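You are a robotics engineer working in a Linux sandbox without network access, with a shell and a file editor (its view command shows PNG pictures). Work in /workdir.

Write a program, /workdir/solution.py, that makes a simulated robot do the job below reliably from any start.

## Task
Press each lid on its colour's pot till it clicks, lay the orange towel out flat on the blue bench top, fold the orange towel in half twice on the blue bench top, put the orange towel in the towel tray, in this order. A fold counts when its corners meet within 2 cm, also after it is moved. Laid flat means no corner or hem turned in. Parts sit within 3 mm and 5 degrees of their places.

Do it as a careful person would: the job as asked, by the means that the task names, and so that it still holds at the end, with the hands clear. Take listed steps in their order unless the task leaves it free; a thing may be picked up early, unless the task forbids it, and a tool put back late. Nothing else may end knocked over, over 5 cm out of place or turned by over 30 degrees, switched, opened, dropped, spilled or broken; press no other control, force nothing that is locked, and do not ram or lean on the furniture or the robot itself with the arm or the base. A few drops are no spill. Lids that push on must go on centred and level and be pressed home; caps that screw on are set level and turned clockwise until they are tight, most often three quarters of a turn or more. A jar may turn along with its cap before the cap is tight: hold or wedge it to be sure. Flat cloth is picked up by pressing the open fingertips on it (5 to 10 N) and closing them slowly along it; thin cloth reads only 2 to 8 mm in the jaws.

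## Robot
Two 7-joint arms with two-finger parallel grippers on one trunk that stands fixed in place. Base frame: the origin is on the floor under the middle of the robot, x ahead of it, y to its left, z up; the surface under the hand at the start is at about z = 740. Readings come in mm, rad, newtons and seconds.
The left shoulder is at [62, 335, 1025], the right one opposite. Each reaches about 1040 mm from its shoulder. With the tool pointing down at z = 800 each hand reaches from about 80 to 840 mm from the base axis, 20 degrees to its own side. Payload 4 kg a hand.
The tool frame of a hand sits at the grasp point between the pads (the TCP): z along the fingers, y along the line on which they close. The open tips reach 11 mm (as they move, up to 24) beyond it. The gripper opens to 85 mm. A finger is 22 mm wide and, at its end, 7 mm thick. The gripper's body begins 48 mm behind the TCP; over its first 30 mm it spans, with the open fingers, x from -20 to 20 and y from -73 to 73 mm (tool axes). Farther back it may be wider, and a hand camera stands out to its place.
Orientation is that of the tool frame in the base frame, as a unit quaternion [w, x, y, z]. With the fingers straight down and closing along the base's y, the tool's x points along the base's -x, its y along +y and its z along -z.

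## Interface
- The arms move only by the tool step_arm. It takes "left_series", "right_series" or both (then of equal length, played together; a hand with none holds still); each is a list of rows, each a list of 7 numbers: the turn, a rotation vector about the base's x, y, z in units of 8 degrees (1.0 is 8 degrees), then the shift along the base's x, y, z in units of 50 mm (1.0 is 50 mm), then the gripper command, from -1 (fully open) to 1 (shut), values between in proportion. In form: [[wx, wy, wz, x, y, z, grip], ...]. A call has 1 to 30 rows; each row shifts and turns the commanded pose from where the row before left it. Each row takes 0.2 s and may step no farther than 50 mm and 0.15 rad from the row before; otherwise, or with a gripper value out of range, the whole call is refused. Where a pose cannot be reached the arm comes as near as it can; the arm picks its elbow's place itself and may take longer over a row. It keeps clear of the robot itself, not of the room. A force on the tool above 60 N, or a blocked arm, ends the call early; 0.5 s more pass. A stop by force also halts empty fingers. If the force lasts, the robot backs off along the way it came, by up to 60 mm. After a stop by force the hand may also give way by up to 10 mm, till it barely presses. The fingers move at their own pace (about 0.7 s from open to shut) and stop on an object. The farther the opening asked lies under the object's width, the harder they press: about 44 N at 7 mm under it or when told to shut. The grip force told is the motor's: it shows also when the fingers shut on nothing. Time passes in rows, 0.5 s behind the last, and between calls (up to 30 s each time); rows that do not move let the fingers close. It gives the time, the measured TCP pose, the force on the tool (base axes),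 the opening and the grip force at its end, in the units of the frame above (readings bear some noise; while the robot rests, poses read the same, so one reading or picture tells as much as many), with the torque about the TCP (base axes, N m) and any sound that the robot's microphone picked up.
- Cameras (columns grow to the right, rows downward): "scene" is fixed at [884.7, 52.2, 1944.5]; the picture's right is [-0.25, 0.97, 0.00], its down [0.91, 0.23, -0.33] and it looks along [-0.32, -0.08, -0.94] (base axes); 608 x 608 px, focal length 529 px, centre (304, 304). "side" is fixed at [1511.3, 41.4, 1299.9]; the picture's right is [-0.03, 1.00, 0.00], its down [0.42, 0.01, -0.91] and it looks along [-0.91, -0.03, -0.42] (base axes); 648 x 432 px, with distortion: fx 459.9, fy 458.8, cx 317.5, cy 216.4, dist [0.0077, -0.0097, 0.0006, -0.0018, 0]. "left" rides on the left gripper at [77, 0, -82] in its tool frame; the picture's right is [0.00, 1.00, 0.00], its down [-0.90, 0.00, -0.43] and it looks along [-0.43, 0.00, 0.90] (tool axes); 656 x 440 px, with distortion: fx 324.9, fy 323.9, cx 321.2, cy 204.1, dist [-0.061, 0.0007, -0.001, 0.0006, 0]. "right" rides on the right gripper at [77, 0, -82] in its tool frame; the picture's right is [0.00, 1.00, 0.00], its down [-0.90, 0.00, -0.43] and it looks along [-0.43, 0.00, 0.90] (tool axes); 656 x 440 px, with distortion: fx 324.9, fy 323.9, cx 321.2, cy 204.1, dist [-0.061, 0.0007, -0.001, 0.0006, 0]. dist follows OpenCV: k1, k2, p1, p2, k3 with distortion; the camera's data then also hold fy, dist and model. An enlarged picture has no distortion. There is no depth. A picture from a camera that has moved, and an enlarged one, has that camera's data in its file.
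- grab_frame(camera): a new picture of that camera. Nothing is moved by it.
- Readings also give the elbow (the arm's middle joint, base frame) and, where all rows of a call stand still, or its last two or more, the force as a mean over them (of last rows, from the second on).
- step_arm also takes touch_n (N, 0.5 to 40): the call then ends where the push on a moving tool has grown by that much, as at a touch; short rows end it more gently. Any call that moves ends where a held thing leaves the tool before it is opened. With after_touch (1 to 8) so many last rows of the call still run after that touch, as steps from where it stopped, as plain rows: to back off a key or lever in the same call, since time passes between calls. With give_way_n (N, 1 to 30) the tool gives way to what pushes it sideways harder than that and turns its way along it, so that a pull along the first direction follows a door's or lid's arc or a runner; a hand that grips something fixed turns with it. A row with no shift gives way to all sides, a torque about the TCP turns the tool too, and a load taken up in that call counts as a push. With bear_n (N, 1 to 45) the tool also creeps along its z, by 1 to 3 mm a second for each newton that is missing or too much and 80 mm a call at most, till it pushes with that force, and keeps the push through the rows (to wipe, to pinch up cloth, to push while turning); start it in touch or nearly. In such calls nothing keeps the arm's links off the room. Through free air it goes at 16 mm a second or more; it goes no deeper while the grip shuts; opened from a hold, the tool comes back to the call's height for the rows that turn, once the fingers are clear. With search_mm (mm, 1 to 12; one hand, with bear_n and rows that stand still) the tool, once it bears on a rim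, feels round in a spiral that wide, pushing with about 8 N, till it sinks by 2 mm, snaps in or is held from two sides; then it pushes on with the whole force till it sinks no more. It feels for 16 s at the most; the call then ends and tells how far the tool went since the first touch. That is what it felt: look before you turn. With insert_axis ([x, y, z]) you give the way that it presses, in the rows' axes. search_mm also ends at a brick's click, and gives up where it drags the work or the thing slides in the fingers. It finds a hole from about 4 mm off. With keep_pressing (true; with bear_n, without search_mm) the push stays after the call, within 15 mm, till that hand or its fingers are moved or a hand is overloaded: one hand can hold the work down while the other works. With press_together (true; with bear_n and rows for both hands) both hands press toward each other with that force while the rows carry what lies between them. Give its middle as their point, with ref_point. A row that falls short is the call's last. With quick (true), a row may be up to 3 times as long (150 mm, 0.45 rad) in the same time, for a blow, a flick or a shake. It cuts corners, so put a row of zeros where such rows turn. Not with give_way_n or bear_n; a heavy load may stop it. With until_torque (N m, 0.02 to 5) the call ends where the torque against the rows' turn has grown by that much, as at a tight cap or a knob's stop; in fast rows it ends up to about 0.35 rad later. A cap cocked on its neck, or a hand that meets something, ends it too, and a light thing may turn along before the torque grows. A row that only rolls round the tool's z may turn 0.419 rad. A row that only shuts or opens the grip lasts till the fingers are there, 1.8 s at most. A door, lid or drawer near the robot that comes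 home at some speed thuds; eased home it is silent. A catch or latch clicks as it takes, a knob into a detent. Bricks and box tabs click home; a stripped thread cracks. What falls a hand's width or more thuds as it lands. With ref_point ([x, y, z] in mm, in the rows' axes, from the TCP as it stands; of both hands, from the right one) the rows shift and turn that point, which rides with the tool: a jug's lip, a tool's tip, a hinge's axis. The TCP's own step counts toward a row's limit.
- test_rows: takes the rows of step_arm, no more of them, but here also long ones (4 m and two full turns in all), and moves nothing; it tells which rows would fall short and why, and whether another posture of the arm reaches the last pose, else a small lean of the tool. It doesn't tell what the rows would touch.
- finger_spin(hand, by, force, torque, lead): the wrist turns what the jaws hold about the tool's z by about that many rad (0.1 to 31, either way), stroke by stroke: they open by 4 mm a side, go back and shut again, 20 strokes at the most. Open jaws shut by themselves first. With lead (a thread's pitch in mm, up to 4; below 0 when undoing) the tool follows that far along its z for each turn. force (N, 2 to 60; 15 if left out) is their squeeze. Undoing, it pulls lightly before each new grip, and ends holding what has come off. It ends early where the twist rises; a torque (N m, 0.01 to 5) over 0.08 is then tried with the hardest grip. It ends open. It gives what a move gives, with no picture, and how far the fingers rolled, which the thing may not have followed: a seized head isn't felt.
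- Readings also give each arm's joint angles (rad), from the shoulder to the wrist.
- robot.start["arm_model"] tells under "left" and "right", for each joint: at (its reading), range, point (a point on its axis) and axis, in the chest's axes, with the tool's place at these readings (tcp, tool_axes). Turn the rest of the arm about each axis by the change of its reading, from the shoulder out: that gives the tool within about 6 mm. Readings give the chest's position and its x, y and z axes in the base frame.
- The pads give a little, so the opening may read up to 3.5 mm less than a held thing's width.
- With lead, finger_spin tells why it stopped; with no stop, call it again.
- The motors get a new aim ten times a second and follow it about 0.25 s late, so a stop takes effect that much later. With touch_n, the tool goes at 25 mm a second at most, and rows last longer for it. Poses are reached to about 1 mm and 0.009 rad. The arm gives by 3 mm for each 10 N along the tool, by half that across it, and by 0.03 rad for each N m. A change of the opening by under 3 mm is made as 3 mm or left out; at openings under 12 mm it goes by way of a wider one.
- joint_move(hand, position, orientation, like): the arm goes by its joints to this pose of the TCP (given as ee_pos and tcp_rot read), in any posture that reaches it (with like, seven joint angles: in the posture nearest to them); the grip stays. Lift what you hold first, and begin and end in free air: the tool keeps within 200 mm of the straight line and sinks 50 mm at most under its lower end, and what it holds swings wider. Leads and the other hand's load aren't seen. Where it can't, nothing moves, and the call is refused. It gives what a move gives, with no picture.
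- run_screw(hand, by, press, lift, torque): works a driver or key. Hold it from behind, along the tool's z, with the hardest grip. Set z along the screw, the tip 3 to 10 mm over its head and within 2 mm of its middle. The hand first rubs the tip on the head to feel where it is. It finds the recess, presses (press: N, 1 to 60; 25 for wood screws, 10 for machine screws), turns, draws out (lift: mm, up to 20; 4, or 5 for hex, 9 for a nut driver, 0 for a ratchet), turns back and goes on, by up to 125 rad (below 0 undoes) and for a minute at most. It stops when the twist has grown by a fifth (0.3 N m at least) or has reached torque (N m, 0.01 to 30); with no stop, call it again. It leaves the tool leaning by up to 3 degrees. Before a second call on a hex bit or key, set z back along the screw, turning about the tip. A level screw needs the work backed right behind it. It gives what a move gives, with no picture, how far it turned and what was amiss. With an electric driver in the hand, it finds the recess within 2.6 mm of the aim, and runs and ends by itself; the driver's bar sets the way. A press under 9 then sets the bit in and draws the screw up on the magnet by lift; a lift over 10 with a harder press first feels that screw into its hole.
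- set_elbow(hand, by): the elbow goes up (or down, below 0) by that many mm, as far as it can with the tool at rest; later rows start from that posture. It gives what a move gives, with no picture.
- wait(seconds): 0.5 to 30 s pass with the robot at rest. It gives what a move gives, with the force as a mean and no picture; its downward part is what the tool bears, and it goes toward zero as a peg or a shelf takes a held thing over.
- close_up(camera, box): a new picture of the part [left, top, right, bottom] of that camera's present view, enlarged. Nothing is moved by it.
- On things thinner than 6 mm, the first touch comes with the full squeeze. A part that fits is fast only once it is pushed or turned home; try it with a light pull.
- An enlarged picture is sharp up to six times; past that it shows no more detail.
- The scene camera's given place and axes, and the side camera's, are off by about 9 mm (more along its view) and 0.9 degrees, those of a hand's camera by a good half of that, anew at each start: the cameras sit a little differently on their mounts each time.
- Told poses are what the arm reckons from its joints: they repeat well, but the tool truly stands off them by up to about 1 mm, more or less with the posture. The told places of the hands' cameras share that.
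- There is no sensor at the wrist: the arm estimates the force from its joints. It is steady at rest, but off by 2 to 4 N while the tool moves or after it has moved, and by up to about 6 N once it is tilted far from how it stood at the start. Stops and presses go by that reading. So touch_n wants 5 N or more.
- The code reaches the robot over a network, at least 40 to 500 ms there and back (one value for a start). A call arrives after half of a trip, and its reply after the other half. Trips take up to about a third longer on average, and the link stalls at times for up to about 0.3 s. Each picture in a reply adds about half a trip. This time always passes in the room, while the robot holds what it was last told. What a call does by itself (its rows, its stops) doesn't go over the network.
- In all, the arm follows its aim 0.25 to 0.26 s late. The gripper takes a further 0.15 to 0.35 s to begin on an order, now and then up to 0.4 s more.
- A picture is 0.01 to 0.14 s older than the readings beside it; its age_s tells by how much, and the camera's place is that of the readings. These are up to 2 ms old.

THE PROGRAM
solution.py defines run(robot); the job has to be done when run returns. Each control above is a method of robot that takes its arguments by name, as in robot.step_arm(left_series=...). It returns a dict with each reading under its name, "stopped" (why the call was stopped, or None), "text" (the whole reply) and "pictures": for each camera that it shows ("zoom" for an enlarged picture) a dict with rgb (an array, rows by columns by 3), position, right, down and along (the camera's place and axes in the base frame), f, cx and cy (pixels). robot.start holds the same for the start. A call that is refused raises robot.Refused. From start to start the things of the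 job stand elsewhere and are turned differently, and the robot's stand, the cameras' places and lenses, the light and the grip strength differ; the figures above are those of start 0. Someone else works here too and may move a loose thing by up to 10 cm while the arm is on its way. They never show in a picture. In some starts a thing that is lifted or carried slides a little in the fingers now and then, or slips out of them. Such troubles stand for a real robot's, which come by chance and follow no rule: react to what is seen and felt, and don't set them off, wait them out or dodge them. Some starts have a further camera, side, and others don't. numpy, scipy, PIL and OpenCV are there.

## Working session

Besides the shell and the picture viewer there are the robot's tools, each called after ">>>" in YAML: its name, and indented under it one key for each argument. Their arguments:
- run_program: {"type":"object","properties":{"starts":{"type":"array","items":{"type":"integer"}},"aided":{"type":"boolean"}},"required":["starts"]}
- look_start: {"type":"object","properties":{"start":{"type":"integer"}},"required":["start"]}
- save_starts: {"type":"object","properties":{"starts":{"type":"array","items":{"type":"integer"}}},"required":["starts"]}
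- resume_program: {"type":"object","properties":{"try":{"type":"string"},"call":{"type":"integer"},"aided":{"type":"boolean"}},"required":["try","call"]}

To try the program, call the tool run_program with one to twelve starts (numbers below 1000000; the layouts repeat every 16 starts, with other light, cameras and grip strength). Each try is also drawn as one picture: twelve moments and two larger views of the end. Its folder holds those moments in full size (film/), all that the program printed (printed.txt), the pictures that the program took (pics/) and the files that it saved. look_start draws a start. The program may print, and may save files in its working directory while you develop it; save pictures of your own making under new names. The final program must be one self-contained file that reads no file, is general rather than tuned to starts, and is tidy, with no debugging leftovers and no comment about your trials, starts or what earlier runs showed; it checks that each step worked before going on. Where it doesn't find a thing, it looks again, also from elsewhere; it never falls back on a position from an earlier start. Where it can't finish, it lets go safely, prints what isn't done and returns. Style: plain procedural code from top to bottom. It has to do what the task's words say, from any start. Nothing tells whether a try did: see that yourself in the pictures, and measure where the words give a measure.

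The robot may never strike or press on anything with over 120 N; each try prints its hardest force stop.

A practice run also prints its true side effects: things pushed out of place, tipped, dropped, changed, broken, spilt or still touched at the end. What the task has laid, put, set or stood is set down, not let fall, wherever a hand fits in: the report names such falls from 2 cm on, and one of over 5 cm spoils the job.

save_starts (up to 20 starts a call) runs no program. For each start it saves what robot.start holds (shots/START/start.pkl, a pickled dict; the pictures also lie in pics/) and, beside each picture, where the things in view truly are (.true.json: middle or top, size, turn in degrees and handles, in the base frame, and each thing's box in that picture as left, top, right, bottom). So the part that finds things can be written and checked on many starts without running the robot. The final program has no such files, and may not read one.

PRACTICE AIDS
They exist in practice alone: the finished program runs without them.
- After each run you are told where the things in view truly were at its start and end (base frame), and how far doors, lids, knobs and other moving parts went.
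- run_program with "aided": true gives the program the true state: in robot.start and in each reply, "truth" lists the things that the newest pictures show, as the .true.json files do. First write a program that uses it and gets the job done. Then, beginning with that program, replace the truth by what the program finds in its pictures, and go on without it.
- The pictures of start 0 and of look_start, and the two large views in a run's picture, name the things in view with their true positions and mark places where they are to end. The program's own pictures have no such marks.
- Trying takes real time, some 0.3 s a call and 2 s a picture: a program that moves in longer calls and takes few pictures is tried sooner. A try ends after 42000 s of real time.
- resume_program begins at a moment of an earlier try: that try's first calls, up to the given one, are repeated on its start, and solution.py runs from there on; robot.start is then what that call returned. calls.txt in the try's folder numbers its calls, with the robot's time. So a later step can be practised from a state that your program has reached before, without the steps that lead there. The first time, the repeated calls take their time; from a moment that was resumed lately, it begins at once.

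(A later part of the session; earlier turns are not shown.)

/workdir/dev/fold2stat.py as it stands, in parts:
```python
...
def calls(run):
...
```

```bash
cd /workdir; cat src/50_handling.py; 
```

```text
# ---------------------------------------------------------------- handling the towel
#
# A grip is a place, the direction along which the fingers close there, and the direction in which the cloth is to
# lead off toward the other hand. Cloth buckles best along its weave, so the fingers close along an edge if one shows.

PINCH_OPENING = 40.0
EASING = 14.0        # how far a new pinch is lifted before its thickness is read
FIRM_GRIP = 17.0     # newtons
HEM_INSET, SIDE_INSET = 28.0, 18.0   # how far in from the hem and from the side a corner is pinched


class Lost(Exception):
    """The towel is not held, or does not lie, as it should."""


def thickness(hand):
    return float(reading(hand, "gripper_width"))


def has_cloth(hand):
    return aim[hand][6] == 0 and thickness(hand) >= 0.8


def fingertips(hand):
    return aim[hand][:3] + tool_axes(aim[hand])[:, 2] * tip_reach(aim[hand][6])


def tips_pose(place, height, yaw, opening, lean):
    """The pose that has its fingertips over a place, their lowest edge that high above the bench."""
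    at = pose(place, BENCH + height + 11 * np.sin(np.radians(length(lean))), yaw, opening, lean)
    return shifted(at, -tool_axes(at)[:, 2] * tip_reach(opening))


def level_pose(hand, place, height, yaw, opening, lean=(0, 0)):
    """A pose with both fingertips equally high, as near that yaw and lean as the reach allows."""
    outward = bearing(hand, place)
    askew = wrap(yaw - outward, 180)
    for swivel in range(0, 91, 10):
        eased = np.sign(askew) * min(swivel, abs(askew))
        way = heading(outward + askew - eased)
        for tilt in sorted(range(-24, 25 + swivel // 3, 2), key=lambda tilt: abs(tilt - way @ lean)):
            at = tips_pose(place, height, yaw - eased, opening, tilt * way)
            if within_reach(hand, at) and within_reach(hand, shifted(at, [0, 0, 45])):
                return at
    raise Lost


def holding(hand, place, height, lead, lean=(0, 0)):
    """The pose that holds the pinched cloth over a place, leading off from the fingers along `lead`."""
    outward = bearing(hand, place)
    yaw = outward + 180 + np.clip(wrap(angle_of(lead) - state["twist"][hand] - outward - 180), -140, 140)
    for tilt in sorted(range(-30, 82, 2), key=abs):
        at = tips_pose(place, height, yaw, 0, lean + tilt * heading(outward))
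        if within_reach(hand, at):
            break
    return at


def kept_apart(places, pose_for):
    """Poses over a place for each hand, leant apart as far as wrists and cameras need; a far hand leans least."""
    for lean in range(0, 32, 2):
        toward = {hand: unit(places.get(OTHER[hand], place) - place) for hand, place in places.items()}
        poses = {hand: pose_for(hand, lean * min(1, 1 + way[0]) * way) for hand, way in toward.items()}
        wrists = [at[:3] - HAND_LENGTH * tool_axes(at)[:, 2] for at in poses.values()]
        cameras = [at[:3] + tool_axes(at) @ CAMERA_PLACE for at in poses.values()]
        if len(poses) == 1 or (length(wrists[0] - wrists[1]) > 240 and length(cameras[0] - cameras[1]) > 110):
            break
    return poses


def both_holding(middle, height, span, line=90.0):
    """Both hands either side of a place, `line` pointing from the right one to the left one."""
    places = {hand: middle + SIDE[hand] * heading(line) * span / 2 for hand in HANDS}
    return kept_apart(places, lambda hand, lean: holding(hand, places[hand], height, -SIDE[hand] * heading(line), lean))


def pinch_yaw(hand, place, closing, lead):
    """Of the two yaws that close the fingers along a direction, the one that leaves the wrist room to turn."""
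    wanted = angle_of(lead) + 180 + 45 * SIDE[hand]
    middle = bearing(hand, place) + 180
    turn = wrap(wanted + wrap(angle_of(closing) + 90 - wanted, 180) - middle)
    return middle + (turn if abs(turn) <= 118 else wrap(turn + 180))


def pressing_poses(grips, opening):
    """The poses that put the fingertips on the bench at these grips."""
    def pressing(hand, lean):
        return level_pose(hand, grips[hand][0], -2, pinch_yaw(hand, *grips[hand]), opening, lean)

    return kept_apart({hand: grip[0] for hand, grip in grips.items()}, pressing)


def hover(poses):
    for hand, at in sorted(poses.items()):
        arrived = travel(hand, shifted(at, [0, 0, 45]), height=at[2] + 90 * (length(aim[hand][:2] - at[:2]) > 30))
        if not arrived or length(reading(hand, "ft_force")) > 12:
            raise Lost


def touch_down(poses, pile):
    """Brings the hovering fingertips down on cloth that is at most `pile` high."""
    move({hand: shifted(at, [0, 0, pile + 6]) for hand, at in poses.items()}, step=20)
    move(poses, step=5, touch_n=6)


def finger_rows(hands, opening, pace, drift=None):
    """Legs that open or shut the fingers by `pace` a row, their tips level; each hand shifts by its drift meanwhile."""
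    before = max(aim[hand][6] for hand in hands)
    legs = []
    for part in np.linspace(0, 1, round(abs(opening - before) / pace) + 1)[1:]:
        width = before + part * (opening - before)
        sink = tip_reach(before) - tip_reach(width)
        # Rows that also shift a little do not wait for the fingers, which then move evenly.
        legs.append({hand: shifted(aim[hand], sink * tool_axes(aim[hand])[:, 2]
                                   + part * (drift or {}).get(hand, np.array([0.5, 0, 0])), width) for hand in hands})
    return legs


def work_fingers(hands, opening, force, drift=None):
    """Opens or shuts the fingers slowly while they press on the cloth."""
    move({"rows": 2}, *finger_rows(hands, opening, 5, drift), bear_n=force)


def tighten(hands, thickest):
    """Jaws that have come to rest on cloth without squeezing it flat do so once they are slackened and shut again."""
    for _ in range(3):
        slack = [hand for hand in hands
                 if thickness(hand) > (1 if reading(hand, "grasp_force") < FIRM_GRIP else thickest)]
        if slack:
            note('slack', [(hand, thickness(hand), float(reading(hand, 'grasp_force'))) for hand in slack])  #dev
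            move(*[{"rows": rows, **{hand: shifted(aim[hand], [0, 0, rise], part * (thickness(hand) + 3)) for hand in slack}}
                   for rise, part, rows in ((-8, 0, 2), (-9, 1, 2), (-8, 0, 4), (0, 0, 2))])


def ease_up(grips, thickest=OPEN):
    """Lifts new holds a little: the fingers only shut fully, and show what they have, once they are off the bench."""
    halfway, lifted = ({hand: shifted(aim[hand], [0, 0, part * EASING]) for hand in grips} for part in (0.5, 1))
    move(halfway, {"rows": 1}, lifted, {"rows": 1}, step=EASING / 4)
    tighten(grips, thickest)
    for hand, (_, _, lead) in grips.items():
        state["twist"][hand] = angle_of(lead) - aim[hand][5]
        note('pinched', hand, np.round(grips[hand][0]), 'w', thickness(hand), 'g', reading(hand, 'grasp_force'), 'lean', round(length(aim[hand][3:5])), 'twist', round(wrap(state['twist'][hand])))  #dev


def ease_down(hands):
    move({hand: shifted(aim[hand], [0, 0, -EASING]) for hand in hands}, step=EASING / 4)


def withdraw(hands):
    move({hand: shifted(aim[hand], -50 * tool_axes(aim[hand])[:, 2]) for hand in hands}, step=17)


def let_go(hands, opening=50.0):
    set_opening(hands, opening)
    withdraw(hands)


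def pinch(grips, pile):
    """Presses the open fingertips on the cloth and closes them along it; tells whether each hand holds a fold."""
    poses = pressing_poses(grips, PINCH_OPENING)
    hover(poses)
    touch_down(poses, pile)
    empty = list(grips)
    for last in (False, True):
        work_fingers(empty, 0, 9)
        ease_up({hand: grips[hand] for hand in empty})
        empty = [hand for hand in grips if thickness(hand) <= 1]
        if not empty:
            return True
        ease_down(grips if last else empty)
        work_fingers(grips if last else empty, PINCH_OPENING, 6)
    withdraw(grips)
    return False


def smooth_out(strokes, pile):
    """Sets two fingertips down at a place and spreads them: one holds the cloth, the other wipes it outward."""
    grips = {hand: (place + 6 * outward, outward, -outward) for hand, (place, outward) in strokes.items()}
    poses = pressing_poses(grips, 12)
    closing = {hand: heading(at[5] + 90) for hand, at in poses.items()}
    outward = {hand: way * np.sign(way @ strokes[hand][1]) for hand, way in closing.items()}
    hover(poses)
    touch_down({hand: shifted(at, [0, 0, 0, *(2 * outward[hand])]) for hand, at in poses.items()}, pile)
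    work_fingers(strokes, 70, 7, {hand: np.append(29 * way, 0) for hand, way in outward.items()})
    withdraw(strokes)
    report('smoothed')  #dev


def fingers_fit(place, closing):
    reach = PINCH_OPENING / 2 + 14
    return all(room_at(point) > 3 for point in patch(place, closing, (-reach, 0, reach), left_of(closing), (-13, 13)))


def corner_grip(corner, deep=False):
    """A grip at a point of the outline where the fingers have room, or None."""
    tip, hem, side, inward = (corner[part] for part in ("tip", "hem", "side", "inward"))
    grips = [(tip + depth * inward, heading(angle_of(inward) + turn), inward)
             for depth in (32, 44, 56) for turn in (0, 30, -30, 60, -60)]
    if corner["woven"] and deep:
        grips.insert(0, (tip + 60 * inward, side, inward))
    elif corner["woven"]:
        grips[:0] = [(tip + (SIDE_INSET + more) * hem + (HEM_INSET + further) * side, side, hem)
                     for more, further in ((0, 0), (12, 0), (0, 12))]
    return next((grip for grip in grips if fingers_fit(*grip[:2])), None)


def take_corner(hand, corner, deep=False):
    """Looks closely at a point of the outline and pinches it up; gives it as seen then, or None."""
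    expected = corner["tip"]
    for _ in range(2):
        grip = corner_grip(corner, deep)
        if grip is None:
            return None
        turn = wrap(pinch_yaw(hand, *grip) - bearing(hand, grip[0]) - 180)
        plan = plan_of(look(hand, corner["tip"] + 10 * corner["inward"], BENCH, 250, np.clip(turn, -90, 90)))
        close = [seen for seen in corners_of(plan) if length(seen["tip"] - expected) < 45]
        note('examine', hand, np.round(corner['tip']), [(np.round(c['tip']), c['flaws']) for c in close])  #dev
        if close and close[0]["flaw"] < max(1, corner["flaw"]):
            corner = close[0]
        elif close:
            corner = dict(corner, tip=nearest([seen["tip"] for seen in close], expected, 45))
        grip = corner_grip(corner, deep)
        if grip is None or not share(plan, "cloth", grip[0]):
            return None
        if pinch({hand: grip}, 14.0 if corner["flaw"] < 1 else 30.0):
            return corner
    return None


def carry(*legs, step=40.0):
    """Moves hands that hold the towel, and makes sure that they still do."""
    arrived = move(*legs, step=step)
    if not arrived or not all(has_cloth(hand) for hand in HANDS if any(hand in leg for leg in legs)):
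        raise Lost


def held_line():
    """Middle, span and direction of the line from the right hand's fingertips to the left one's."""
    left, right = fingertips("left")[:2], fingertips("right")[:2]
    return (left + right) / 2, length(left - right), angle_of(left - right)


def hoist(to, height, span, line):
    """Lifts the towel with both hands till it hangs free, then takes it over a place."""
    middle, _, start = held_line()
    turn = wrap(line - start)
    carry({hand: leant_out(hand, shifted(aim[hand], [0, 0, 20])) for hand in HANDS}, step=10)
    carry(*[both_holding(middle + part ** 2 * (to - middle), 20 + min(1, 1.6 * part) * (height - 20), span,
                         start + part * turn) for part in np.linspace(0, 1, 9)[1:]], step=32)


def tauten(middle, height, most):
    """Draws the hands apart till the cloth between them pulls; gives a span that keeps it nearly taut."""
    taut = not move(both_holding(middle, height, most), step=2.5, touch_n=8)
    span = held_line()[1] - 7 * taut
    note('taut', taut, round(span), reading('left', 'ft_force'), reading('right', 'ft_force'))  #dev
    return span


def laying_path(end, direction, hanging, last_height=5.0):
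    """Places and heights for a hold that lets hanging cloth touch down trailing, and lays it out up to `end`."""
    stations = [(1.25 * hanging + 70, hanging + 7), (hanging + 10, hanging - 18), (hanging - 40, hanging - 38),
                (40, 28), (0, last_height)]
    return [(end - way * direction, height) for way, height in stations]


def put_down():
    """Lowers whatever the hands still hold onto the free strip of bench and lets go of it."""
    holders = [hand for hand in HANDS if has_cloth(hand)]
    if len(holders) == 2:
        move(both_holding(strip_place(330), 330, min(held_line()[1], 240)))
    for hand in HANDS:
        if hand not in holders[:1] and length(aim[hand][:3] - rest_pose(hand)[:3]) > 30:
            let_go([hand])
            park(hand)
    for hand in holders[:1]:
        lead = (0, -SIDE[hand])
        move({hand: leant_out(hand, shifted(aim[hand], [0, 0, max(0.0, 930 - aim[hand][2])]))},
             {hand: holding(hand, strip_place(400), 420, lead)}, {hand: holding(hand, strip_place(130), 20, lead), "step": 30})
        let_go([hand])
```

```bash
cd /workdir; cat src/60_spread.py; cat dev/fold2stat.py; ls runs | tail -30
```

```text
# ---------------------------------------------------------------- laying it out flat

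HEM_SPAN = TOWEL_WIDTH - 2 * SIDE_INSET   # between two holds on the corners of a hem
HEM_DROP = TOWEL_LENGTH - HEM_INSET - 8   # how far the towel hangs down from them
CLEAN = 0.8                               # the most flaw that a corner may have to be trusted as one of the towel's own


def hand_for(corner):
    """The hand that, holding this corner, has the hem hanging on the robot's side of its fingers."""
    return "left" if left_of(corner["hem"]) @ corner["side"] > 0 else "right"


def can_pinch(hand, corner):
    try:
        pressing_poses({hand: corner_grip(corner)}, PINCH_OPENING)
    except Lost:
        return False
    return True


def take_hold(plan, toward, skip):
    """Pinches the towel at its best corner after `skip` of them; gives the hand, and whether that corner is clean.

    Where it may lie double, `toward` points to its own corners, and a pinch well in from one peels off the top layer.
    """
    corners = [corner for corner in corners_of(plan) if corner_grip(corner)]
    doubled = toward is not None
    if doubled:
        corners.sort(key=lambda corner: -corner["tip"] @ toward)
    for corner in (corners[skip:] + corners[:skip])[:4]:
        fitting = hand_for(corner) if corner["woven"] else "left" if corner["inward"][1] < 0 else "right"
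        hand = fitting if can_pinch(fitting, corner) else OTHER[fitting]
        park(OTHER[hand])
        taken = take_corner(hand, corner, deep=doubled)
        if taken:
            return hand, not doubled and taken["flaw"] < CLEAN and hand_for(taken) == hand
    raise Lost


def trail_out(hand):
    """Hangs the towel from a hand and trails it out on the bench; gives the corners at its end, the best first."""
    side = SIDE[hand]
    rise = leant_out(hand, shifted(aim[hand], [0, 0, max(0.0, 930 - aim[hand][2])]))
    carry({hand: rise}, {hand: holding(hand, strip_place(210, -side * 140), 530, (0, -side))}, {"rows": 3})
    carry({hand: holding(hand, strip_place(210, side * 120), 270, (0, -side))},
          {hand: holding(hand, strip_place(210, side * 225), 150, (0, -side))}, step=30)
    expected = strip_place(210, -side * 60)
    plan = plan_of(look(OTHER[hand], expected, BENCH, 400, side * 90 - bearing(OTHER[hand], expected)))
    trailing = [corner for corner in corners_of(plan)
                if length(corner["tip"] - fingertips(hand)[:2]) > 215 and side * corner["inward"][1] > -0.2]
    note('trailing', [(np.round(c['tip']), c['flaws']) for c in trailing])  #dev
    return sorted(trailing, key=lambda corner: 40 * np.clip(corner["flaw"], 1, 2) + side * corner["tip"][1])


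def leave_lying(hand):
    """Lowers a hold to the bench and lets go, without disturbing the rest of the towel."""
    park(OTHER[hand])
    place = np.clip(fingertips(hand)[:2], strip_place(0, -160), strip_place(600, 160))
    move({hand: holding(hand, place, 15, (0, -SIDE[hand]))}, step=30)
    let_go([hand])


def lay_as_triangle(keeper):
    """Lays the towel down from two opposite ends and lets go of one; the corners between point to the robot."""
    free, side = OTHER[keeper], SIDE[keeper]
    span = np.clip(held_line()[1] - 10, 240, 320)
    carry(both_holding(strip_place(200), 280, span), both_holding(strip_place(150), 390, span))
    span = tauten(strip_place(150), 390, 390)
    carry(both_holding(strip_place(20), 330, span), {"rows": 2}, step=25)
    side_view()  #dev
    aside = next((side * way for way in range(-20, 90, 10)
                  if room_at(strip_place(360, side * (way - span / 2))) > 60), side * 90)
    carry(both_holding(strip_place(125), 215, span), both_holding(strip_place(320, aside), 72, span),
          both_holding(strip_place(360, aside), 68, span), step=26)
    carry({free: holding(free, strip_place(360, aside - side * (span / 2 - 15)), 20, (0, side)),
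           keeper: holding(keeper, fingertips(keeper)[:2], 66, (0, -side), np.array([0, -side * 14]))}, step=20)
    let_go([free])
    raise_elbow(keeper)


def take_other_end_of_hem(keeper):
    """Looks for the corner whose hem runs to the hand that holds the triangle, and pinches it with the other."""
    free, held = OTHER[keeper], fingertips(keeper)[:2]
    corners = corners_of(plan_of(look(free, held - [200, SIDE[keeper] * 150], BENCH, 380)))
    note('peaks', keeper, np.round(held), [(np.round(c['tip']), round(float(c['flaw']), 1), round(c['hem'] @ unit(held - c['tip']), 2), round(length(held - c['tip']))) for c in corners])  #dev
    for corner in corners:
        to_keeper = held - corner["tip"]
        if corner["woven"] and corner["hem"] @ unit(to_keeper) > 0.88 and 155 < length(to_keeper) < TOWEL_WIDTH + 5:
            return take_corner(free, corner) is not None
    return False


def take_hem_by_triangle(plan, stacked, skip):
    """Tries to get hold of both ends of a hem of the crumpled towel; where it cannot, it leaves cleaner corners bare.

    A towel that trails short hangs double, so it is put down and taken by its far end instead.
    """
    for toward in [heading(225) if stacked else None] + 3 * [heading(0)]:
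        keeper, trusted = take_hold(plan, toward, skip)
        trailing = trail_out(keeper)
        if trailing:
            break
        put_down()
        plan, skip = overview(), 0
    else:
        return False
    trusted = trusted and thickness(keeper) < 3.5
    note('keeper', keeper, trusted, thickness(keeper), [round(float(c['flaw']), 1) for c in trailing])  #dev
    if trusted or all(corner["flaw"] >= CLEAN for corner in trailing):
        if any(take_corner(OTHER[keeper], corner, deep=trusted) for corner in trailing[:2]):
            lay_as_triangle(keeper)
            if take_other_end_of_hem(keeper):
                return True
    leave_lying(keeper)
    return False


def take_bare_hem(ends):
    """Pinches both ends of a hem at once; tells whether it has them."""
    left, right = sorted(ends, key=lambda end: -end["tip"][1] - 0.15 * SIDE[hand_for(end)] * TOWEL_WIDTH / 2)
    return pinch({"left": corner_grip(left), "right": corner_grip(right)}, 24)


def lay_from_hem():
    """Lays the towel down toward the robot, till the held hem is past the bench's edge and can fall open there.

    A towel that trails bunched up would slide off, so that one is left well in on the bench.
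    """
    span = np.clip(held_line()[1], 200, HEM_SPAN - 8)
    hoist(strip_place(300), HEM_DROP + 45, span, 90)
    span = tauten(strip_place(300), HEM_DROP + 45, HEM_SPAN)
    path = laying_path(strip_place(-24), heading(180), HEM_DROP)
    carry(both_holding(path[0][0], HEM_DROP + 30, span), both_holding(*path[0], span), {"rows": 2}, step=25)
    side_view()  #dev
    carry(*[both_holding(*station, span) for station in path[1:-1]], step=24)
    inner_strip = patch(strip_place(120), heading(0), range(0, 290, 10), heading(90), range(-200, 201, 10))
    covered = share(plan_of(view_from("scene")), "cloth", inner_strip)
    note('covered', round(covered, 2))  #dev
    depth, height = (max(-50, 212 - state["near"]), 12) if covered > 0.47 else (130, 28)
    carry(both_holding(strip_place(depth), height, span), step=24)
    report('laid')  #dev
    let_go(HANDS)


def hangs_over_edge(outline):
    """Whether the towel lies open across the bench's near edge."""
    at_edge = outline[outline[:, 0] < state["near"] + 15]
    far_end = outline[outline[:, 0] > outline[:, 0].max() - 70]
    return len(at_edge) > 0 and np.ptp(at_edge[:, 1]) > 200 and np.ptp(far_end[:, 1]) > 250


def front():
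    """How far in from the near edge the hands can work on a hem."""
    return max(31, 315 - state["near"])


def draw_in(plan):
    """Presses the shut fingertips on the towel's far end and slides it till all of it is on the bench."""
    shape = shape_of(plan)
    far = shape["corners"][np.argsort(shape["corners"][:, 0])[2:]]
    across = unit(far[0] - far[1]) * np.sign(far[0][1] - far[1][1])
    start, goal = far.mean(0) + 75 * left_of(across), strip_place(front() + TOWEL_LENGTH - 75)

    def pressing(part):
        way = unit(across + part * (heading(90) - across))
        return {hand: level_pose(hand, start + part * (goal - start) + SIDE[hand] * 122 * way, -2, 180, 0) for hand in HANDS}

    hover(pressing(0))
    touch_down(pressing(0), 12)
    move({"rows": 2}, *[{hand: shifted(at, [0, 0, 2]) for hand, at in pressing(part).items()}
                        for part in np.linspace(0.1, 1, 10)], step=16, bear_n=7)
    withdraw(HANDS)


def lies_flat(shape):
    """Whether the towel shows its full size, straight edges and all four corners."""
    full_size = np.all(shape["sizes"] > [TOWEL_LENGTH - 6, TOWEL_WIDTH - 15])
    return full_size and shape["ends"].max() < 15 and shape["gaps"].max() < 9 and shape["stray"] < 3.2


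def nearly_flat(shape):
    return np.all(shape["sizes"] > [TOWEL_LENGTH - 70, TOWEL_WIDTH - 14]) and shape["stray"] < 4.2


def smooth_corners(shape):
    """Wipes out the corners that are curled or turned in, and the near hem if that is folded back."""
    along, folded_back = shape["along"], TOWEL_LENGTH - shape["sizes"][0]
    for end in (-1, 1):
        strokes = {}
        for corner, gap in zip(shape["corners"], shape["gaps"]):
            side = np.sign((corner - shape["centre"]) @ left_of(along))
            hand, outward = "left" if side > 0 else "right", unit(end * along + side * left_of(along))
            if end * (corner - shape["centre"]) @ along < 0:
                continue
            if end < 0 and folded_back > 12:
                strokes[hand] = (corner + (folded_back + 26) * along - side * 30 * left_of(along), -along)
            elif gap > 6:
                strokes[hand] = (corner - max(70, 2 * gap + 26) * outward, outward)
        note('strokes', end, list(strokes))  #dev
        if strokes:
            for hand in set(HANDS) - set(strokes):
                park(hand)
            smooth_out(strokes, 14)


def spread_towel(stacked):
    """Lays the towel out flat, choosing each move by how it lies; gives its plan.

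    `stacked` tells that it may still be folded, so that what looks like a corner is several of them.
    """
    draws = wipes = hem_grasps = losses = curls = 0
    while True:
        plan = overview()
        shape = shape_of(plan)
        curled = lies_flat(shape) and curls < 2 and corner_is_curled(shape)
        if lies_flat(shape) and not curled:
            return plan
        stacked = stacked and not nearly_flat(shape)
        hems = [hem for hem in bare_hems(plan) if all(corner_grip(end) for end in hem)]
        if curled:
            curls += 1
            hems.sort(key=lambda hem: hem[0]["tip"][0])
        try:
            if hangs_over_edge(plan["outline"]) and draws < 2 and not stacked:
                note('ACTION draw')  #dev
                draws += 1
                draw_in(plan)
            elif nearly_flat(shape) and wipes < 1 and not curled:
                note('ACTION smooth')  #dev
                wipes += 1
                smooth_corners(shape)
            elif state["reply"]["time"] > state["deadline"]:
                raise Trouble("the towel could not be laid out flat in time")
            else:
                note('ACTION', hem_grasps, [[(np.round(c['tip']), round(float(c['flaw']), 1)) for c in hem] for hem in hems])  #dev
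                if hems and hem_grasps < 3 and not stacked:
                    hem_grasps += 1
                    held = take_bare_hem(hems[-1 if nearly_flat(shape) else 0])
                else:
                    hem_grasps = 0
                    held = take_hem_by_triangle(plan, stacked, losses % 3)
                stacked, losses = False, 0
                if held:
                    lay_from_hem()
                    draws = wipes = 0
        except Lost:
            note('LOST', __import__('traceback').format_exc().split('File')[-2:])  #dev
            losses += 1
            put_down()
"""per second fold: where the held pair's corners are (top T, bottom B) from the right fingertips, and the final stack"""
import sys,glob,re,numpy as np
def calls(run):
    out=[]; tw=None; P={}
    for l in open(run+'/trace.txt'):
        if re.match(r'\d+ ',l): out.append(dict(n=int(l.split()[0]),head=l.split()[2],notes=[],tw=tw,P=dict(P)))
        elif l.startswith('     towel'): tw=np.array(eval(l[11:l.index('open')]),float)-[0,0,740]; out[-1]['tw']=tw
        elif l.startswith(('     l ','     r ')):
            P[l[5]]=(np.array(eval(l[7:l.index(']')+1]))-[0,0,740],float(re.search(r'w=([\d.]+)',l)[1])); out[-1]['P']=dict(P)
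        elif l.startswith('## ') and out: out[-1]['notes'].append(l[3:].strip())
    return out
f=lambda v:'('+' '.join(f'{x:3.0f}' for x in v)+')'
if __name__=='__main__':
  for run in sorted(glob.glob('/workdir/runs/'+sys.argv[1])):
    C=calls(run); top=None
    for i,c in enumerate(C):
        if any(n=='STAGE flat' for n in c['notes']): top=set(np.argsort(c['tw'][:,0])[:2])
        if any(n=='STAGE fold1' for n in c['notes']):
            o=c['tw']; R=set(np.argsort(o[:,1])[:2]); T=(R&top).pop(); B=(R-top).pop(); t=(top-R).pop(); b=({0,1,2,3}-R-top).pop()
            line=f"{run[-3:]}@{c['n']} B-T {f(o[B]-o[T])} b-t {f(o[b]-o[t])}"; done=False
            for d in C[i+1:]:
                N=' '.join(d['notes']); o=d['tw']
                if 'LOST' in N and 'STAGE fold2' not in N: break
                if 'REPORT eased' in N or 'REPORT hanging' in N: p,w=d['P']['r']; line+=f"\n   {d['n']} {'eased' if 'eased' in N else 'hang '} w {w} T {f(o[T]-p)} B {f(o[B]-p)}"+(f" b-t {f(o[b]-o[t])}" if 'hang' in N else '')
                if 'REPORT station' in N: p,w=d['P']['r']; last=f"\n   {d['n']} down  w {w} T {f(o[T]-p)} B {f(o[B]-p)} b {f(o[b]-p)} t {f(o[t]-p)}"
                if 'STAGE fold2' in N: line+=last+f"\n   {d['n']} end         T {f(o[T]-p)} B {f(o[B]-p)} b {f(o[b]-p)} t {f(o[t]-p)} MOST {max(np.linalg.norm(u-v) for u in o for v in o):.0f}"; done=True; break
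            if done: print(line)
116_start186
116_start187
116_start188
116_start189
116_start190
116_start191
117_start200
117_start201
117_start202
117_start203
117_start204
117_start205
117_start206
117_start207
117_start208
117_start209
117_start210
117_start211
118_start224
118_start225
118_start226
118_start227
118_start229
118_start231
118_start232
118_start233
118_start234
118_start236
118_start238
118_start239
```

```bash
cd /workdir/dev; cat > meetstat.py <<'E'
import sys,glob,re,numpy as np
from fold2stat import calls
rows=[]
for pat in sys.argv[1:]:
  for run in sorted(glob.glob('/workdir/runs/'+pat)):
    try: C=calls(run)
    except Exception as e: continue
    for i,c in enumerate(C):
        for n in c['notes']:
            if n.startswith('meet'):
                o=c['tw']
                if o is None: continue
                most=max(np.linalg.norm(u-v) for u in o for v in o); flat=max(np.linalg.norm((u-v)[:2]) for u in o for v in o)
                sh=[m for m in c['notes'] if m.startswith('shape')]
                hh=''
                for d in C[i:i+9]:
                    for m in d['notes']:
                        if m.startswith('hem heights') and not hh: hh=m[12:]
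                st='F2' if any('STAGE fold2' in m for m in c['notes']) else 'tr'
                print(run.split('/')[-1][:3],run[-3:],c['n'],st,f'true {most:.0f}/{flat:.0f}',n,'|',re.sub(r'\s+',' ',sh[0][sh[0].index(']')+1:]) if sh else '','|',re.sub(r'\s+',' ',hh), 'z',np.round(o[:,2]).astype(int))
E
python3 meetstat.py '114_*' '115_*' '116_*' '118_*'; grep -h -c . /dev/null; for r in ../runs/117_*; do echo $r; grep -h "meet\|hem heights\|STAGE\|layers" $r/trace.txt 2>/dev/null | head -0; tail -8 $r/printed.txt; done
```

```text
114 168 291 F2 true 22/22 meet 10.6 144.5 |  11 [197.8 140.7] [1.5 7.3] [2.2 3.9 0.2 2.7] 4.2 | [-25. -17. 13. 18. 18. 15. -12. 5. 5.] z [5 3 1 6]
114 169 281 F2 true 10/10 meet 24.6 144.3 |  14 [215.8 142.6] [18.7 6.8] [ 0.4 0.9 5.5 12.1] 2.8 |  z [2 1 1 3]
114 169 432 F2 true 9/9 meet 20.0 146.2 |  13 [215.7 143.6] [18.2 4.8] [ 0.3 0.5 4.5 10.5] 2.8 | [-25. -7. 2. 10. 15. 15. 13. 10. 7.] z [3 1 1 4]
114 169 457 tr true 17/17 meet 20.2 150.8 |  -9 [205.7 146.3] [4. 2.1] [ 6.4 1.4 10.1 16.4] 1.7 |  z [ 8  8  5 10]
114 170 313 F2 true 24/24 meet 20.2 143.5 |  9 [211.7 144.2] [16.3 7.3] [ 1. 1.2 5.5 15.4] 3.6 | [-25. -11. -10. 21. 23. 23. 21. 18. 15.] z [4 3 1 2]
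114 170 533 F2 true 28/28 meet 16.6 149.5 |  4 [215.2 144.9] [2.6 0.9] [2.6 0.5 4.5 1.7] 1.4 | [-25. 1. 2. 6. 12. 13. 13. 11. 9.] z [1 5 5 9]
114 170 558 tr true 28/28 meet 23.3 154.0 |  -2 [213. 147.7] [13.3 2.9] [2.3 0.3 6.2 4.8] 2.0 |  z [ 5 20  9 13]
114 171 327 F2 true 23/23 meet 8.6 153.6 |  14 [206.7 150.4] [11. 3.1] [5.1 3.6 0.6 1.3] 1.8 | [-25. 6. 18. 19. 18. 12. 9. 8. 10.] z [1 5 3 2]
114 171 574 F2 true 75/75 meet 12.6 170.5 |  6 [222.1 160.3] [37.8 40.7] [ 8.6 16. 8.1 7.3] 6.9 |  z [ 1  3 10 18]
114 172 321 F2 true 16/15 meet 21.8 148.2 |  12 [211.1 143. ] [3. 0.5] [0.1 1.7 0.1 4.6] 2.9 | [-25. -12. 7. 9. 10. 10. 9. 8. 7.] z [1 1 1 5]
114 172 347 tr true 21/21 meet 23.3 154.4 |  -5 [203.8 144.7] [ 7.6 11.6] [1.9 0.4 9.3 1.3] 1.4 |  z [ 5  6  5 12]
114 172 516 F2 true 30/30 meet 32.2 152.3 |  16 [208.1 144.2] [ 8.8 10.7] [ 3.5 0.9 13.5 2.6] 2.4 |  z [1 1 1 6]
114 173 499 F2 true 19/19 meet 29.1 150.0 |  11 [209.7 137.2] [ 6.8 22. ] [1.5 5. 9. 1.3] 3.1 |  z [1 1 1 5]
114 174 289 F2 true 14/14 meet 19.1 145.7 |  12 [216.8 142.8] [13.3 0.9] [3.8 1.3 1.3 1.3] 1.5 | [-25. 9. 12. 15. 15. 15. 13. 11. 8.] z [1 7 5 3]
114 174 314 tr true 10/7 meet 5.0 150.1 |  -7 [198.8 148.3] [42. 6.4] [15. 0.5 6.2 6.9] 5.0 |  z [ 5 15 12  8]
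114 174 524 F2 true 15/15 meet 15.6 153.3 |  9 [208.9 146.9] [1.3 4.6] [2.8 1. 5.1 0.9] 1.4 | [-25. -5. -2. 14. 16. 15. 15. 13. 10.] z [ 1  4 10  1]
114 176 279 F2 true 21/21 meet 25.1 153.5 |  7 [208.8 147. ] [ 6.7 10. ] [2.7 1.1 7.3 4.2] 1.5 |  z [3 1 2 4]
114 177 278 F2 true 43/43 meet 10.8 157.4 |  20 [202.6 151.6] [ 0.3 10.4] [10.7 6.5 3.8 0.5] 2.6 |  z [3 1 1 1]
114 177 462 F2 true 26/26 meet 14.6 152.8 |  16 [213.9 144.9] [11.1 6.5] [4.6 1.2 2.8 0.8] 1.6 | [-25. -5. 2. 11. 11. 9. 7. 5. 5.] z [2 1 1 3]
114 177 492 tr true 26/26 meet 31.8 153.6 |  -15 [215.2 148.1] [13.3 7.6] [ 1.5 0.2 12.3 11.3] 2.4 |  z [7 5 6 7]
114 178 336 F2 true 18/13 meet 3.6 148.1 |  9 [215.8 144.9] [7.2 0.3] [2.1 1. 1. 2. ] 1.5 | [-25. -4. 16. 16. 14. 11. 9. 8. 8.] z [ 1 17 17  2]
114 178 542 F2 true 9/7 meet 12.0 149.0 |  5 [215.4 145.4] [9.5 0.5] [2.7 1.4 3. 3.2] 1.5 | [-25. -4. 6. 10. 12. 12. 12. 11. 8.] z [1 7 5 2]
114 178 567 tr true 12/9 meet 10.0 149.1 |  9 [206.6 144.1] [10.1 2.1] [12.4 1.3 5.4 9.3] 3.5 |  z [ 5 14  9  6]
114 179 310 F2 true 23/22 meet 16.4 145.2 |  10 [212.4 140.9] [4.6 6.8] [ 1.3 1.3 3.2 10.4] 3.0 | [-25. 6. 6. 5. 5. 4. 4. 4. 4.] z [ 8 12  1 10]
114 179 336 tr true 26/24 meet 20.2 152.8 |  13 [204. 143.9] [5.2 8.5] [0.6 1.4 7.7 1.7] 1.5 |  z [21 11  5 21]
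114 179 587 F2 true 31/31 meet 41.0 155.3 |  13 [219.3 148.1] [4.2 5.8] [ 2.9 0.3 13.9 1. ] 1.7 |  z [ 5 15  6  1]
116 181 279 F2 true 8/7 meet 7.2 145.9 |  8 [212.4 144.4] [13.6 10. ] [ 0.7 0.5 0.4 13.7] 3.9 | [-25. 3. 6. 9. 9. 9. 6. 7. 7.] z [3 1 1 4]
116 181 304 tr true 18/17 meet 22.0 150.1 |  19 [208.5 145.6] [1.3 1.5] [1.5 1.6 3.9 0.2] 1.6 |  z [10  6  5 11]
116 182 371 F2 true 78/78 meet 19.4 172.2 |  11 [227.7 159.2] [27.9 27.6] [ 3.6 15.8 5.5 1.2] 6.4 |  z [4 1 1 3]
116 183 304 F2 true 15/15 meet 21.0 145.8 |  7 [215.8 146.2] [14.7 11.6] [ 0.3 0.8 2.9 17.9] 3.1 | [-25. -13. 7. 13. 16. 15. 14. 10. 9.] z [1 1 1 3]
116 184 294 F2 true 11/11 meet 5.8 151.4 |  11 [209.2 146.7] [17. 4.1] [5. 6.1 0.8 1.7] 4.0 | [-25. 0. 6. 8. 9. 10. 10. 9. 8.] z [3 1 1 5]
116 184 318 tr true 11/10 meet 14.3 154.2 |  30 [205.6 145.8] [ 6.5 15.6] [0.3 4.4 4.7 2.9] 1.5 |  z [ 9  7  5 12]
116 185 279 F2 true 18/18 meet 21.0 147.9 |  18 [210.9 142.7] [8.4 4.2] [3. 1.1 5.2 0.4] 4.1 | [-25. -12. 1. 8. 11. 11. 10. 8. 8.] z [1 1 1 3]
116 185 303 tr true 20/20 meet 24.0 153.9 |  2 [199.8 146.4] [ 6.9 16.8] [ 1.5 1.7 10.8 16.7] 4.1 |  z [5 6 5 9]
116 187 286 F2 true 28/28 meet 16.6 150.4 |  6 [215.4 144.1] [5.2 2.4] [2.8 0.5 2.6 2. ] 1.6 | [-25. -2. 1. 8. 11. 13. 13. 12. 11.] z [3 1 1 4]
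116 187 311 tr true 28/27 meet 17.0 154.5 |  18 [210.1 145.6] [13.8 16.8] [0.2 1.2 7.9 2.8] 3.8 |  z [11  5  6  8]
116 190 290 F2 true 15/12 meet 5.0 148.3 |  10 [217.3 145. ] [14.6 4. ] [3.6 1.6 0.4 1.6] 1.5 | [-25. 14. 19. 23. 22. 22. 18. 13. 11.] z [ 1 11  9  3]
116 191 295 F2 true 8/5 meet 3.6 145.4 |  9 [208.4 142. ] [11.3 1.1] [1.7 1.3 0.8 2.4] 1.4 | [-25. 11. 15. 16. 16. 15. 12. 10. 9.] z [5 3 1 7]
118 224 349 tr true 34/34 meet 36.1 149.6 |  14 [214. 146.6] [2.3 0.8] [ 6.6 0.4 11.5 1.2] 1.7 |  z [2 1 1 2]
118 225 353 tr true 46/46 meet 46.3 152.7 |  2 [210.6 145. ] [5.7 8.5] [ 5. 4.5 12.1 2.3] 5.0 |  z [1 1 2 2]
118 227 345 tr true 33/33 meet 46.7 152.5 |  -1 [212.8 145.9] [4.8 3.2] [ 1.1 1.5 14.1 1.8] 2.6 |  z [3 1 1 3]
118 229 365 tr true 32/32 meet 32.6 152.4 |  -2 [214.2 145.9] [8. 2.] [6.6 0.6 9.4 2.7] 1.4 |  z [3 1 1 2]
118 231 381 tr true 35/35 meet 34.9 151.2 |  -3 [217.5 146.6] [3.9 6.9] [ 7.5 2.3 12.7 2.8] 1.9 |  z [4 2 4 4]
118 232 348 tr true 34/33 meet 33.6 152.7 |  -4 [214.1 147.9] [ 3. 10.3] [ 2.7 2.6 11.2 3. ] 2.1 |  z [ 3  1 10  3]
118 233 373 tr true 29/29 meet 30.6 151.0 |  -4 [209. 147.7] [5.7 8.9] [3.2 2.3 5.1 0.5] 1.9 |  z [2 1 2 5]
118 238 315 tr true 31/29 meet 4.5 148.0 |  17 [216.9 145.2] [6.3 1. ] [1.7 1. 2.2 0.2] 2.0 |  z [ 1 13  4  1]
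118 239 352 tr true 11/11 meet 5.0 143.0 |  -2 [213.4 145.8] [11.2 15.5] [ 1.2 1.2 1. 17.2] 2.7 |  z [1 4 1 6]
0
../runs/117_start200
 1996 s  That did not come out neatly; the towel is spread again.
 2549 s  The towel lies flat.
 2623 s  That did not come out neatly; the towel is spread again.
 3118 s  The towel lies flat.
 3212 s  That did not come out neatly; the towel is spread again.
 3654 s  The towel lies flat.
 3739 s  That did not come out neatly; the towel is spread again.
 3915 s  Stopped, as the towel could not be laid out flat in time. Not done: spreading and folding the towel and putting it in the tray
../runs/117_start201
 1818 s  That did not come out neatly; the towel is spread again.
 2600 s  The towel lies flat.
 2654 s  That did not come out neatly; the towel is spread again.
 3058 s  The towel lies flat.
 3160 s  That did not come out neatly; the towel is spread again.
 3928 s  The towel lies flat.
 4034 s  That did not come out neatly; the towel is spread again.
 4046 s  Stopped, as the towel did not come out neatly folded. Not done: spreading and folding the towel and putting it in the tray
../runs/117_start202
  231 s  The yellow lid has clicked onto its pot.
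  266 s  The green lid has clicked onto its pot.
  326 s  The purple lid has clicked onto its pot.
  531 s  The towel lies flat.
  618 s  That did not come out neatly; the towel is spread again.
 2027 s  The towel lies flat.
 2106 s  That did not come out neatly; the towel is spread again.
 3948 s  Stopped, as the towel could not be laid out flat in time. Not done: spreading and folding the towel and putting it in the tray
../runs/117_start203
 1659 s  That did not come out neatly; the towel is spread again.
 2233 s  The towel lies flat.
 2464 s  That did not come out neatly; the towel is spread again.
 2892 s  The towel lies flat.
 3004 s  That did not come out neatly; the towel is spread again.
 3376 s  The towel lies flat.
 3459 s  That did not come out neatly; the towel is spread again.
 3935 s  Stopped, as the towel could not be laid out flat in time. Not done: spreading and folding the towel and putting it in the tray
../runs/117_start204
  102 s  The red lid has clicked onto its pot.
  129 s  The yellow lid has clicked onto its pot.
  155 s  The green lid has clicked onto its pot.
  182 s  The purple lid has clicked onto its pot.
  353 s  The towel lies flat.
  459 s  The towel is folded twice, and its corners meet.
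  501 s  The lids are on, and the towel lies folded in the tray.
../runs/117_start205
  202 s  The yellow lid has clicked onto its pot.
  267 s  The green lid has clicked onto its pot.
  307 s  The purple lid has clicked onto its pot.
  674 s  The towel lies flat.
  809 s  That did not come out neatly; the towel is spread again.
 1902 s  The towel lies flat.
 2000 s  That did not come out neatly; the towel is spread again.
 4153 s  Stopped, as the towel could not be laid out flat in time. Not done: spreading and folding the towel and putting it in the tray
../runs/117_start206
  249 s  The purple lid has clicked onto its pot.
  478 s  The towel lies flat.
  576 s  That did not come out neatly; the towel is spread again.
  838 s  The towel lies flat.
  972 s  That did not come out neatly; the towel is spread again.
 1346 s  The towel lies flat.
 1475 s  The towel is folded twice, and its corners meet.
 1521 s  The lids are on, and the towel lies folded in the tray.
../runs/117_start207
  898 s  That did not come out neatly; the towel is spread again.
 1098 s  The towel lies flat.
 1178 s  That did not come out neatly; the towel is spread again.
 1685 s  The towel lies flat.
 1768 s  That did not come out neatly; the towel is spread again.
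 2573 s  The towel lies flat.
 2656 s  That did not come out neatly; the towel is spread again.
 3921 s  Stopped, as the towel could not be laid out flat in time. Not done: spreading and folding the towel and putting it in the tray
../runs/117_start208
 2013 s  That did not come out neatly; the towel is spread again.
 2474 s  The towel lies flat.
 2559 s  That did not come out neatly; the towel is spread again.
 2979 s  The towel lies flat.
 3062 s  That did not come out neatly; the towel is spread again.
 3498 s  The towel lies flat.
 3582 s  That did not come out neatly; the towel is spread again.
 4040 s  Stopped, as the towel could not be laid out flat in time. Not done: spreading and folding the towel and putting it in the tray
../runs/117_start209
  574 s  That did not come out neatly; the towel is spread again.
  782 s  The towel lies flat.
  896 s  That did not come out neatly; the towel is spread again.
 1092 s  The towel lies flat.
 1169 s  That did not come out neatly; the towel is spread again.
 2256 s  The towel lies flat.
 2326 s  That did not come out neatly; the towel is spread again.
 3922 s  Stopped, as the towel could not be laid out flat in time. Not done: spreading and folding the towel and putting it in the tray
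../runs/117_start210
 1432 s  That did not come out neatly; the towel is spread again.
 1794 s  The towel lies flat.
 1869 s  That did not come out neatly; the towel is spread again.
 2454 s  The towel lies flat.
 2528 s  That did not come out neatly; the towel is spread again.
 3920 s  The towel lies flat.
 4035 s  That did not come out neatly; the towel is spread again.
 4046 s  Stopped, as the towel did not come out neatly folded. Not done: spreading and folding the towel and putting it in the tray
../runs/117_start211
 2562 s  That did not come out neatly; the towel is spread again.
 2879 s  The towel lies flat.
 2989 s  That did not come out neatly; the towel is spread again.
 3332 s  The towel lies flat.
 3426 s  That did not come out neatly; the towel is spread again.
 3853 s  The towel lies flat.
 4003 s  That did not come out neatly; the towel is spread again.
 4016 s  Stopped, as the towel did not come out neatly folded. Not done: spreading and folding the towel and putting it in the tray
```

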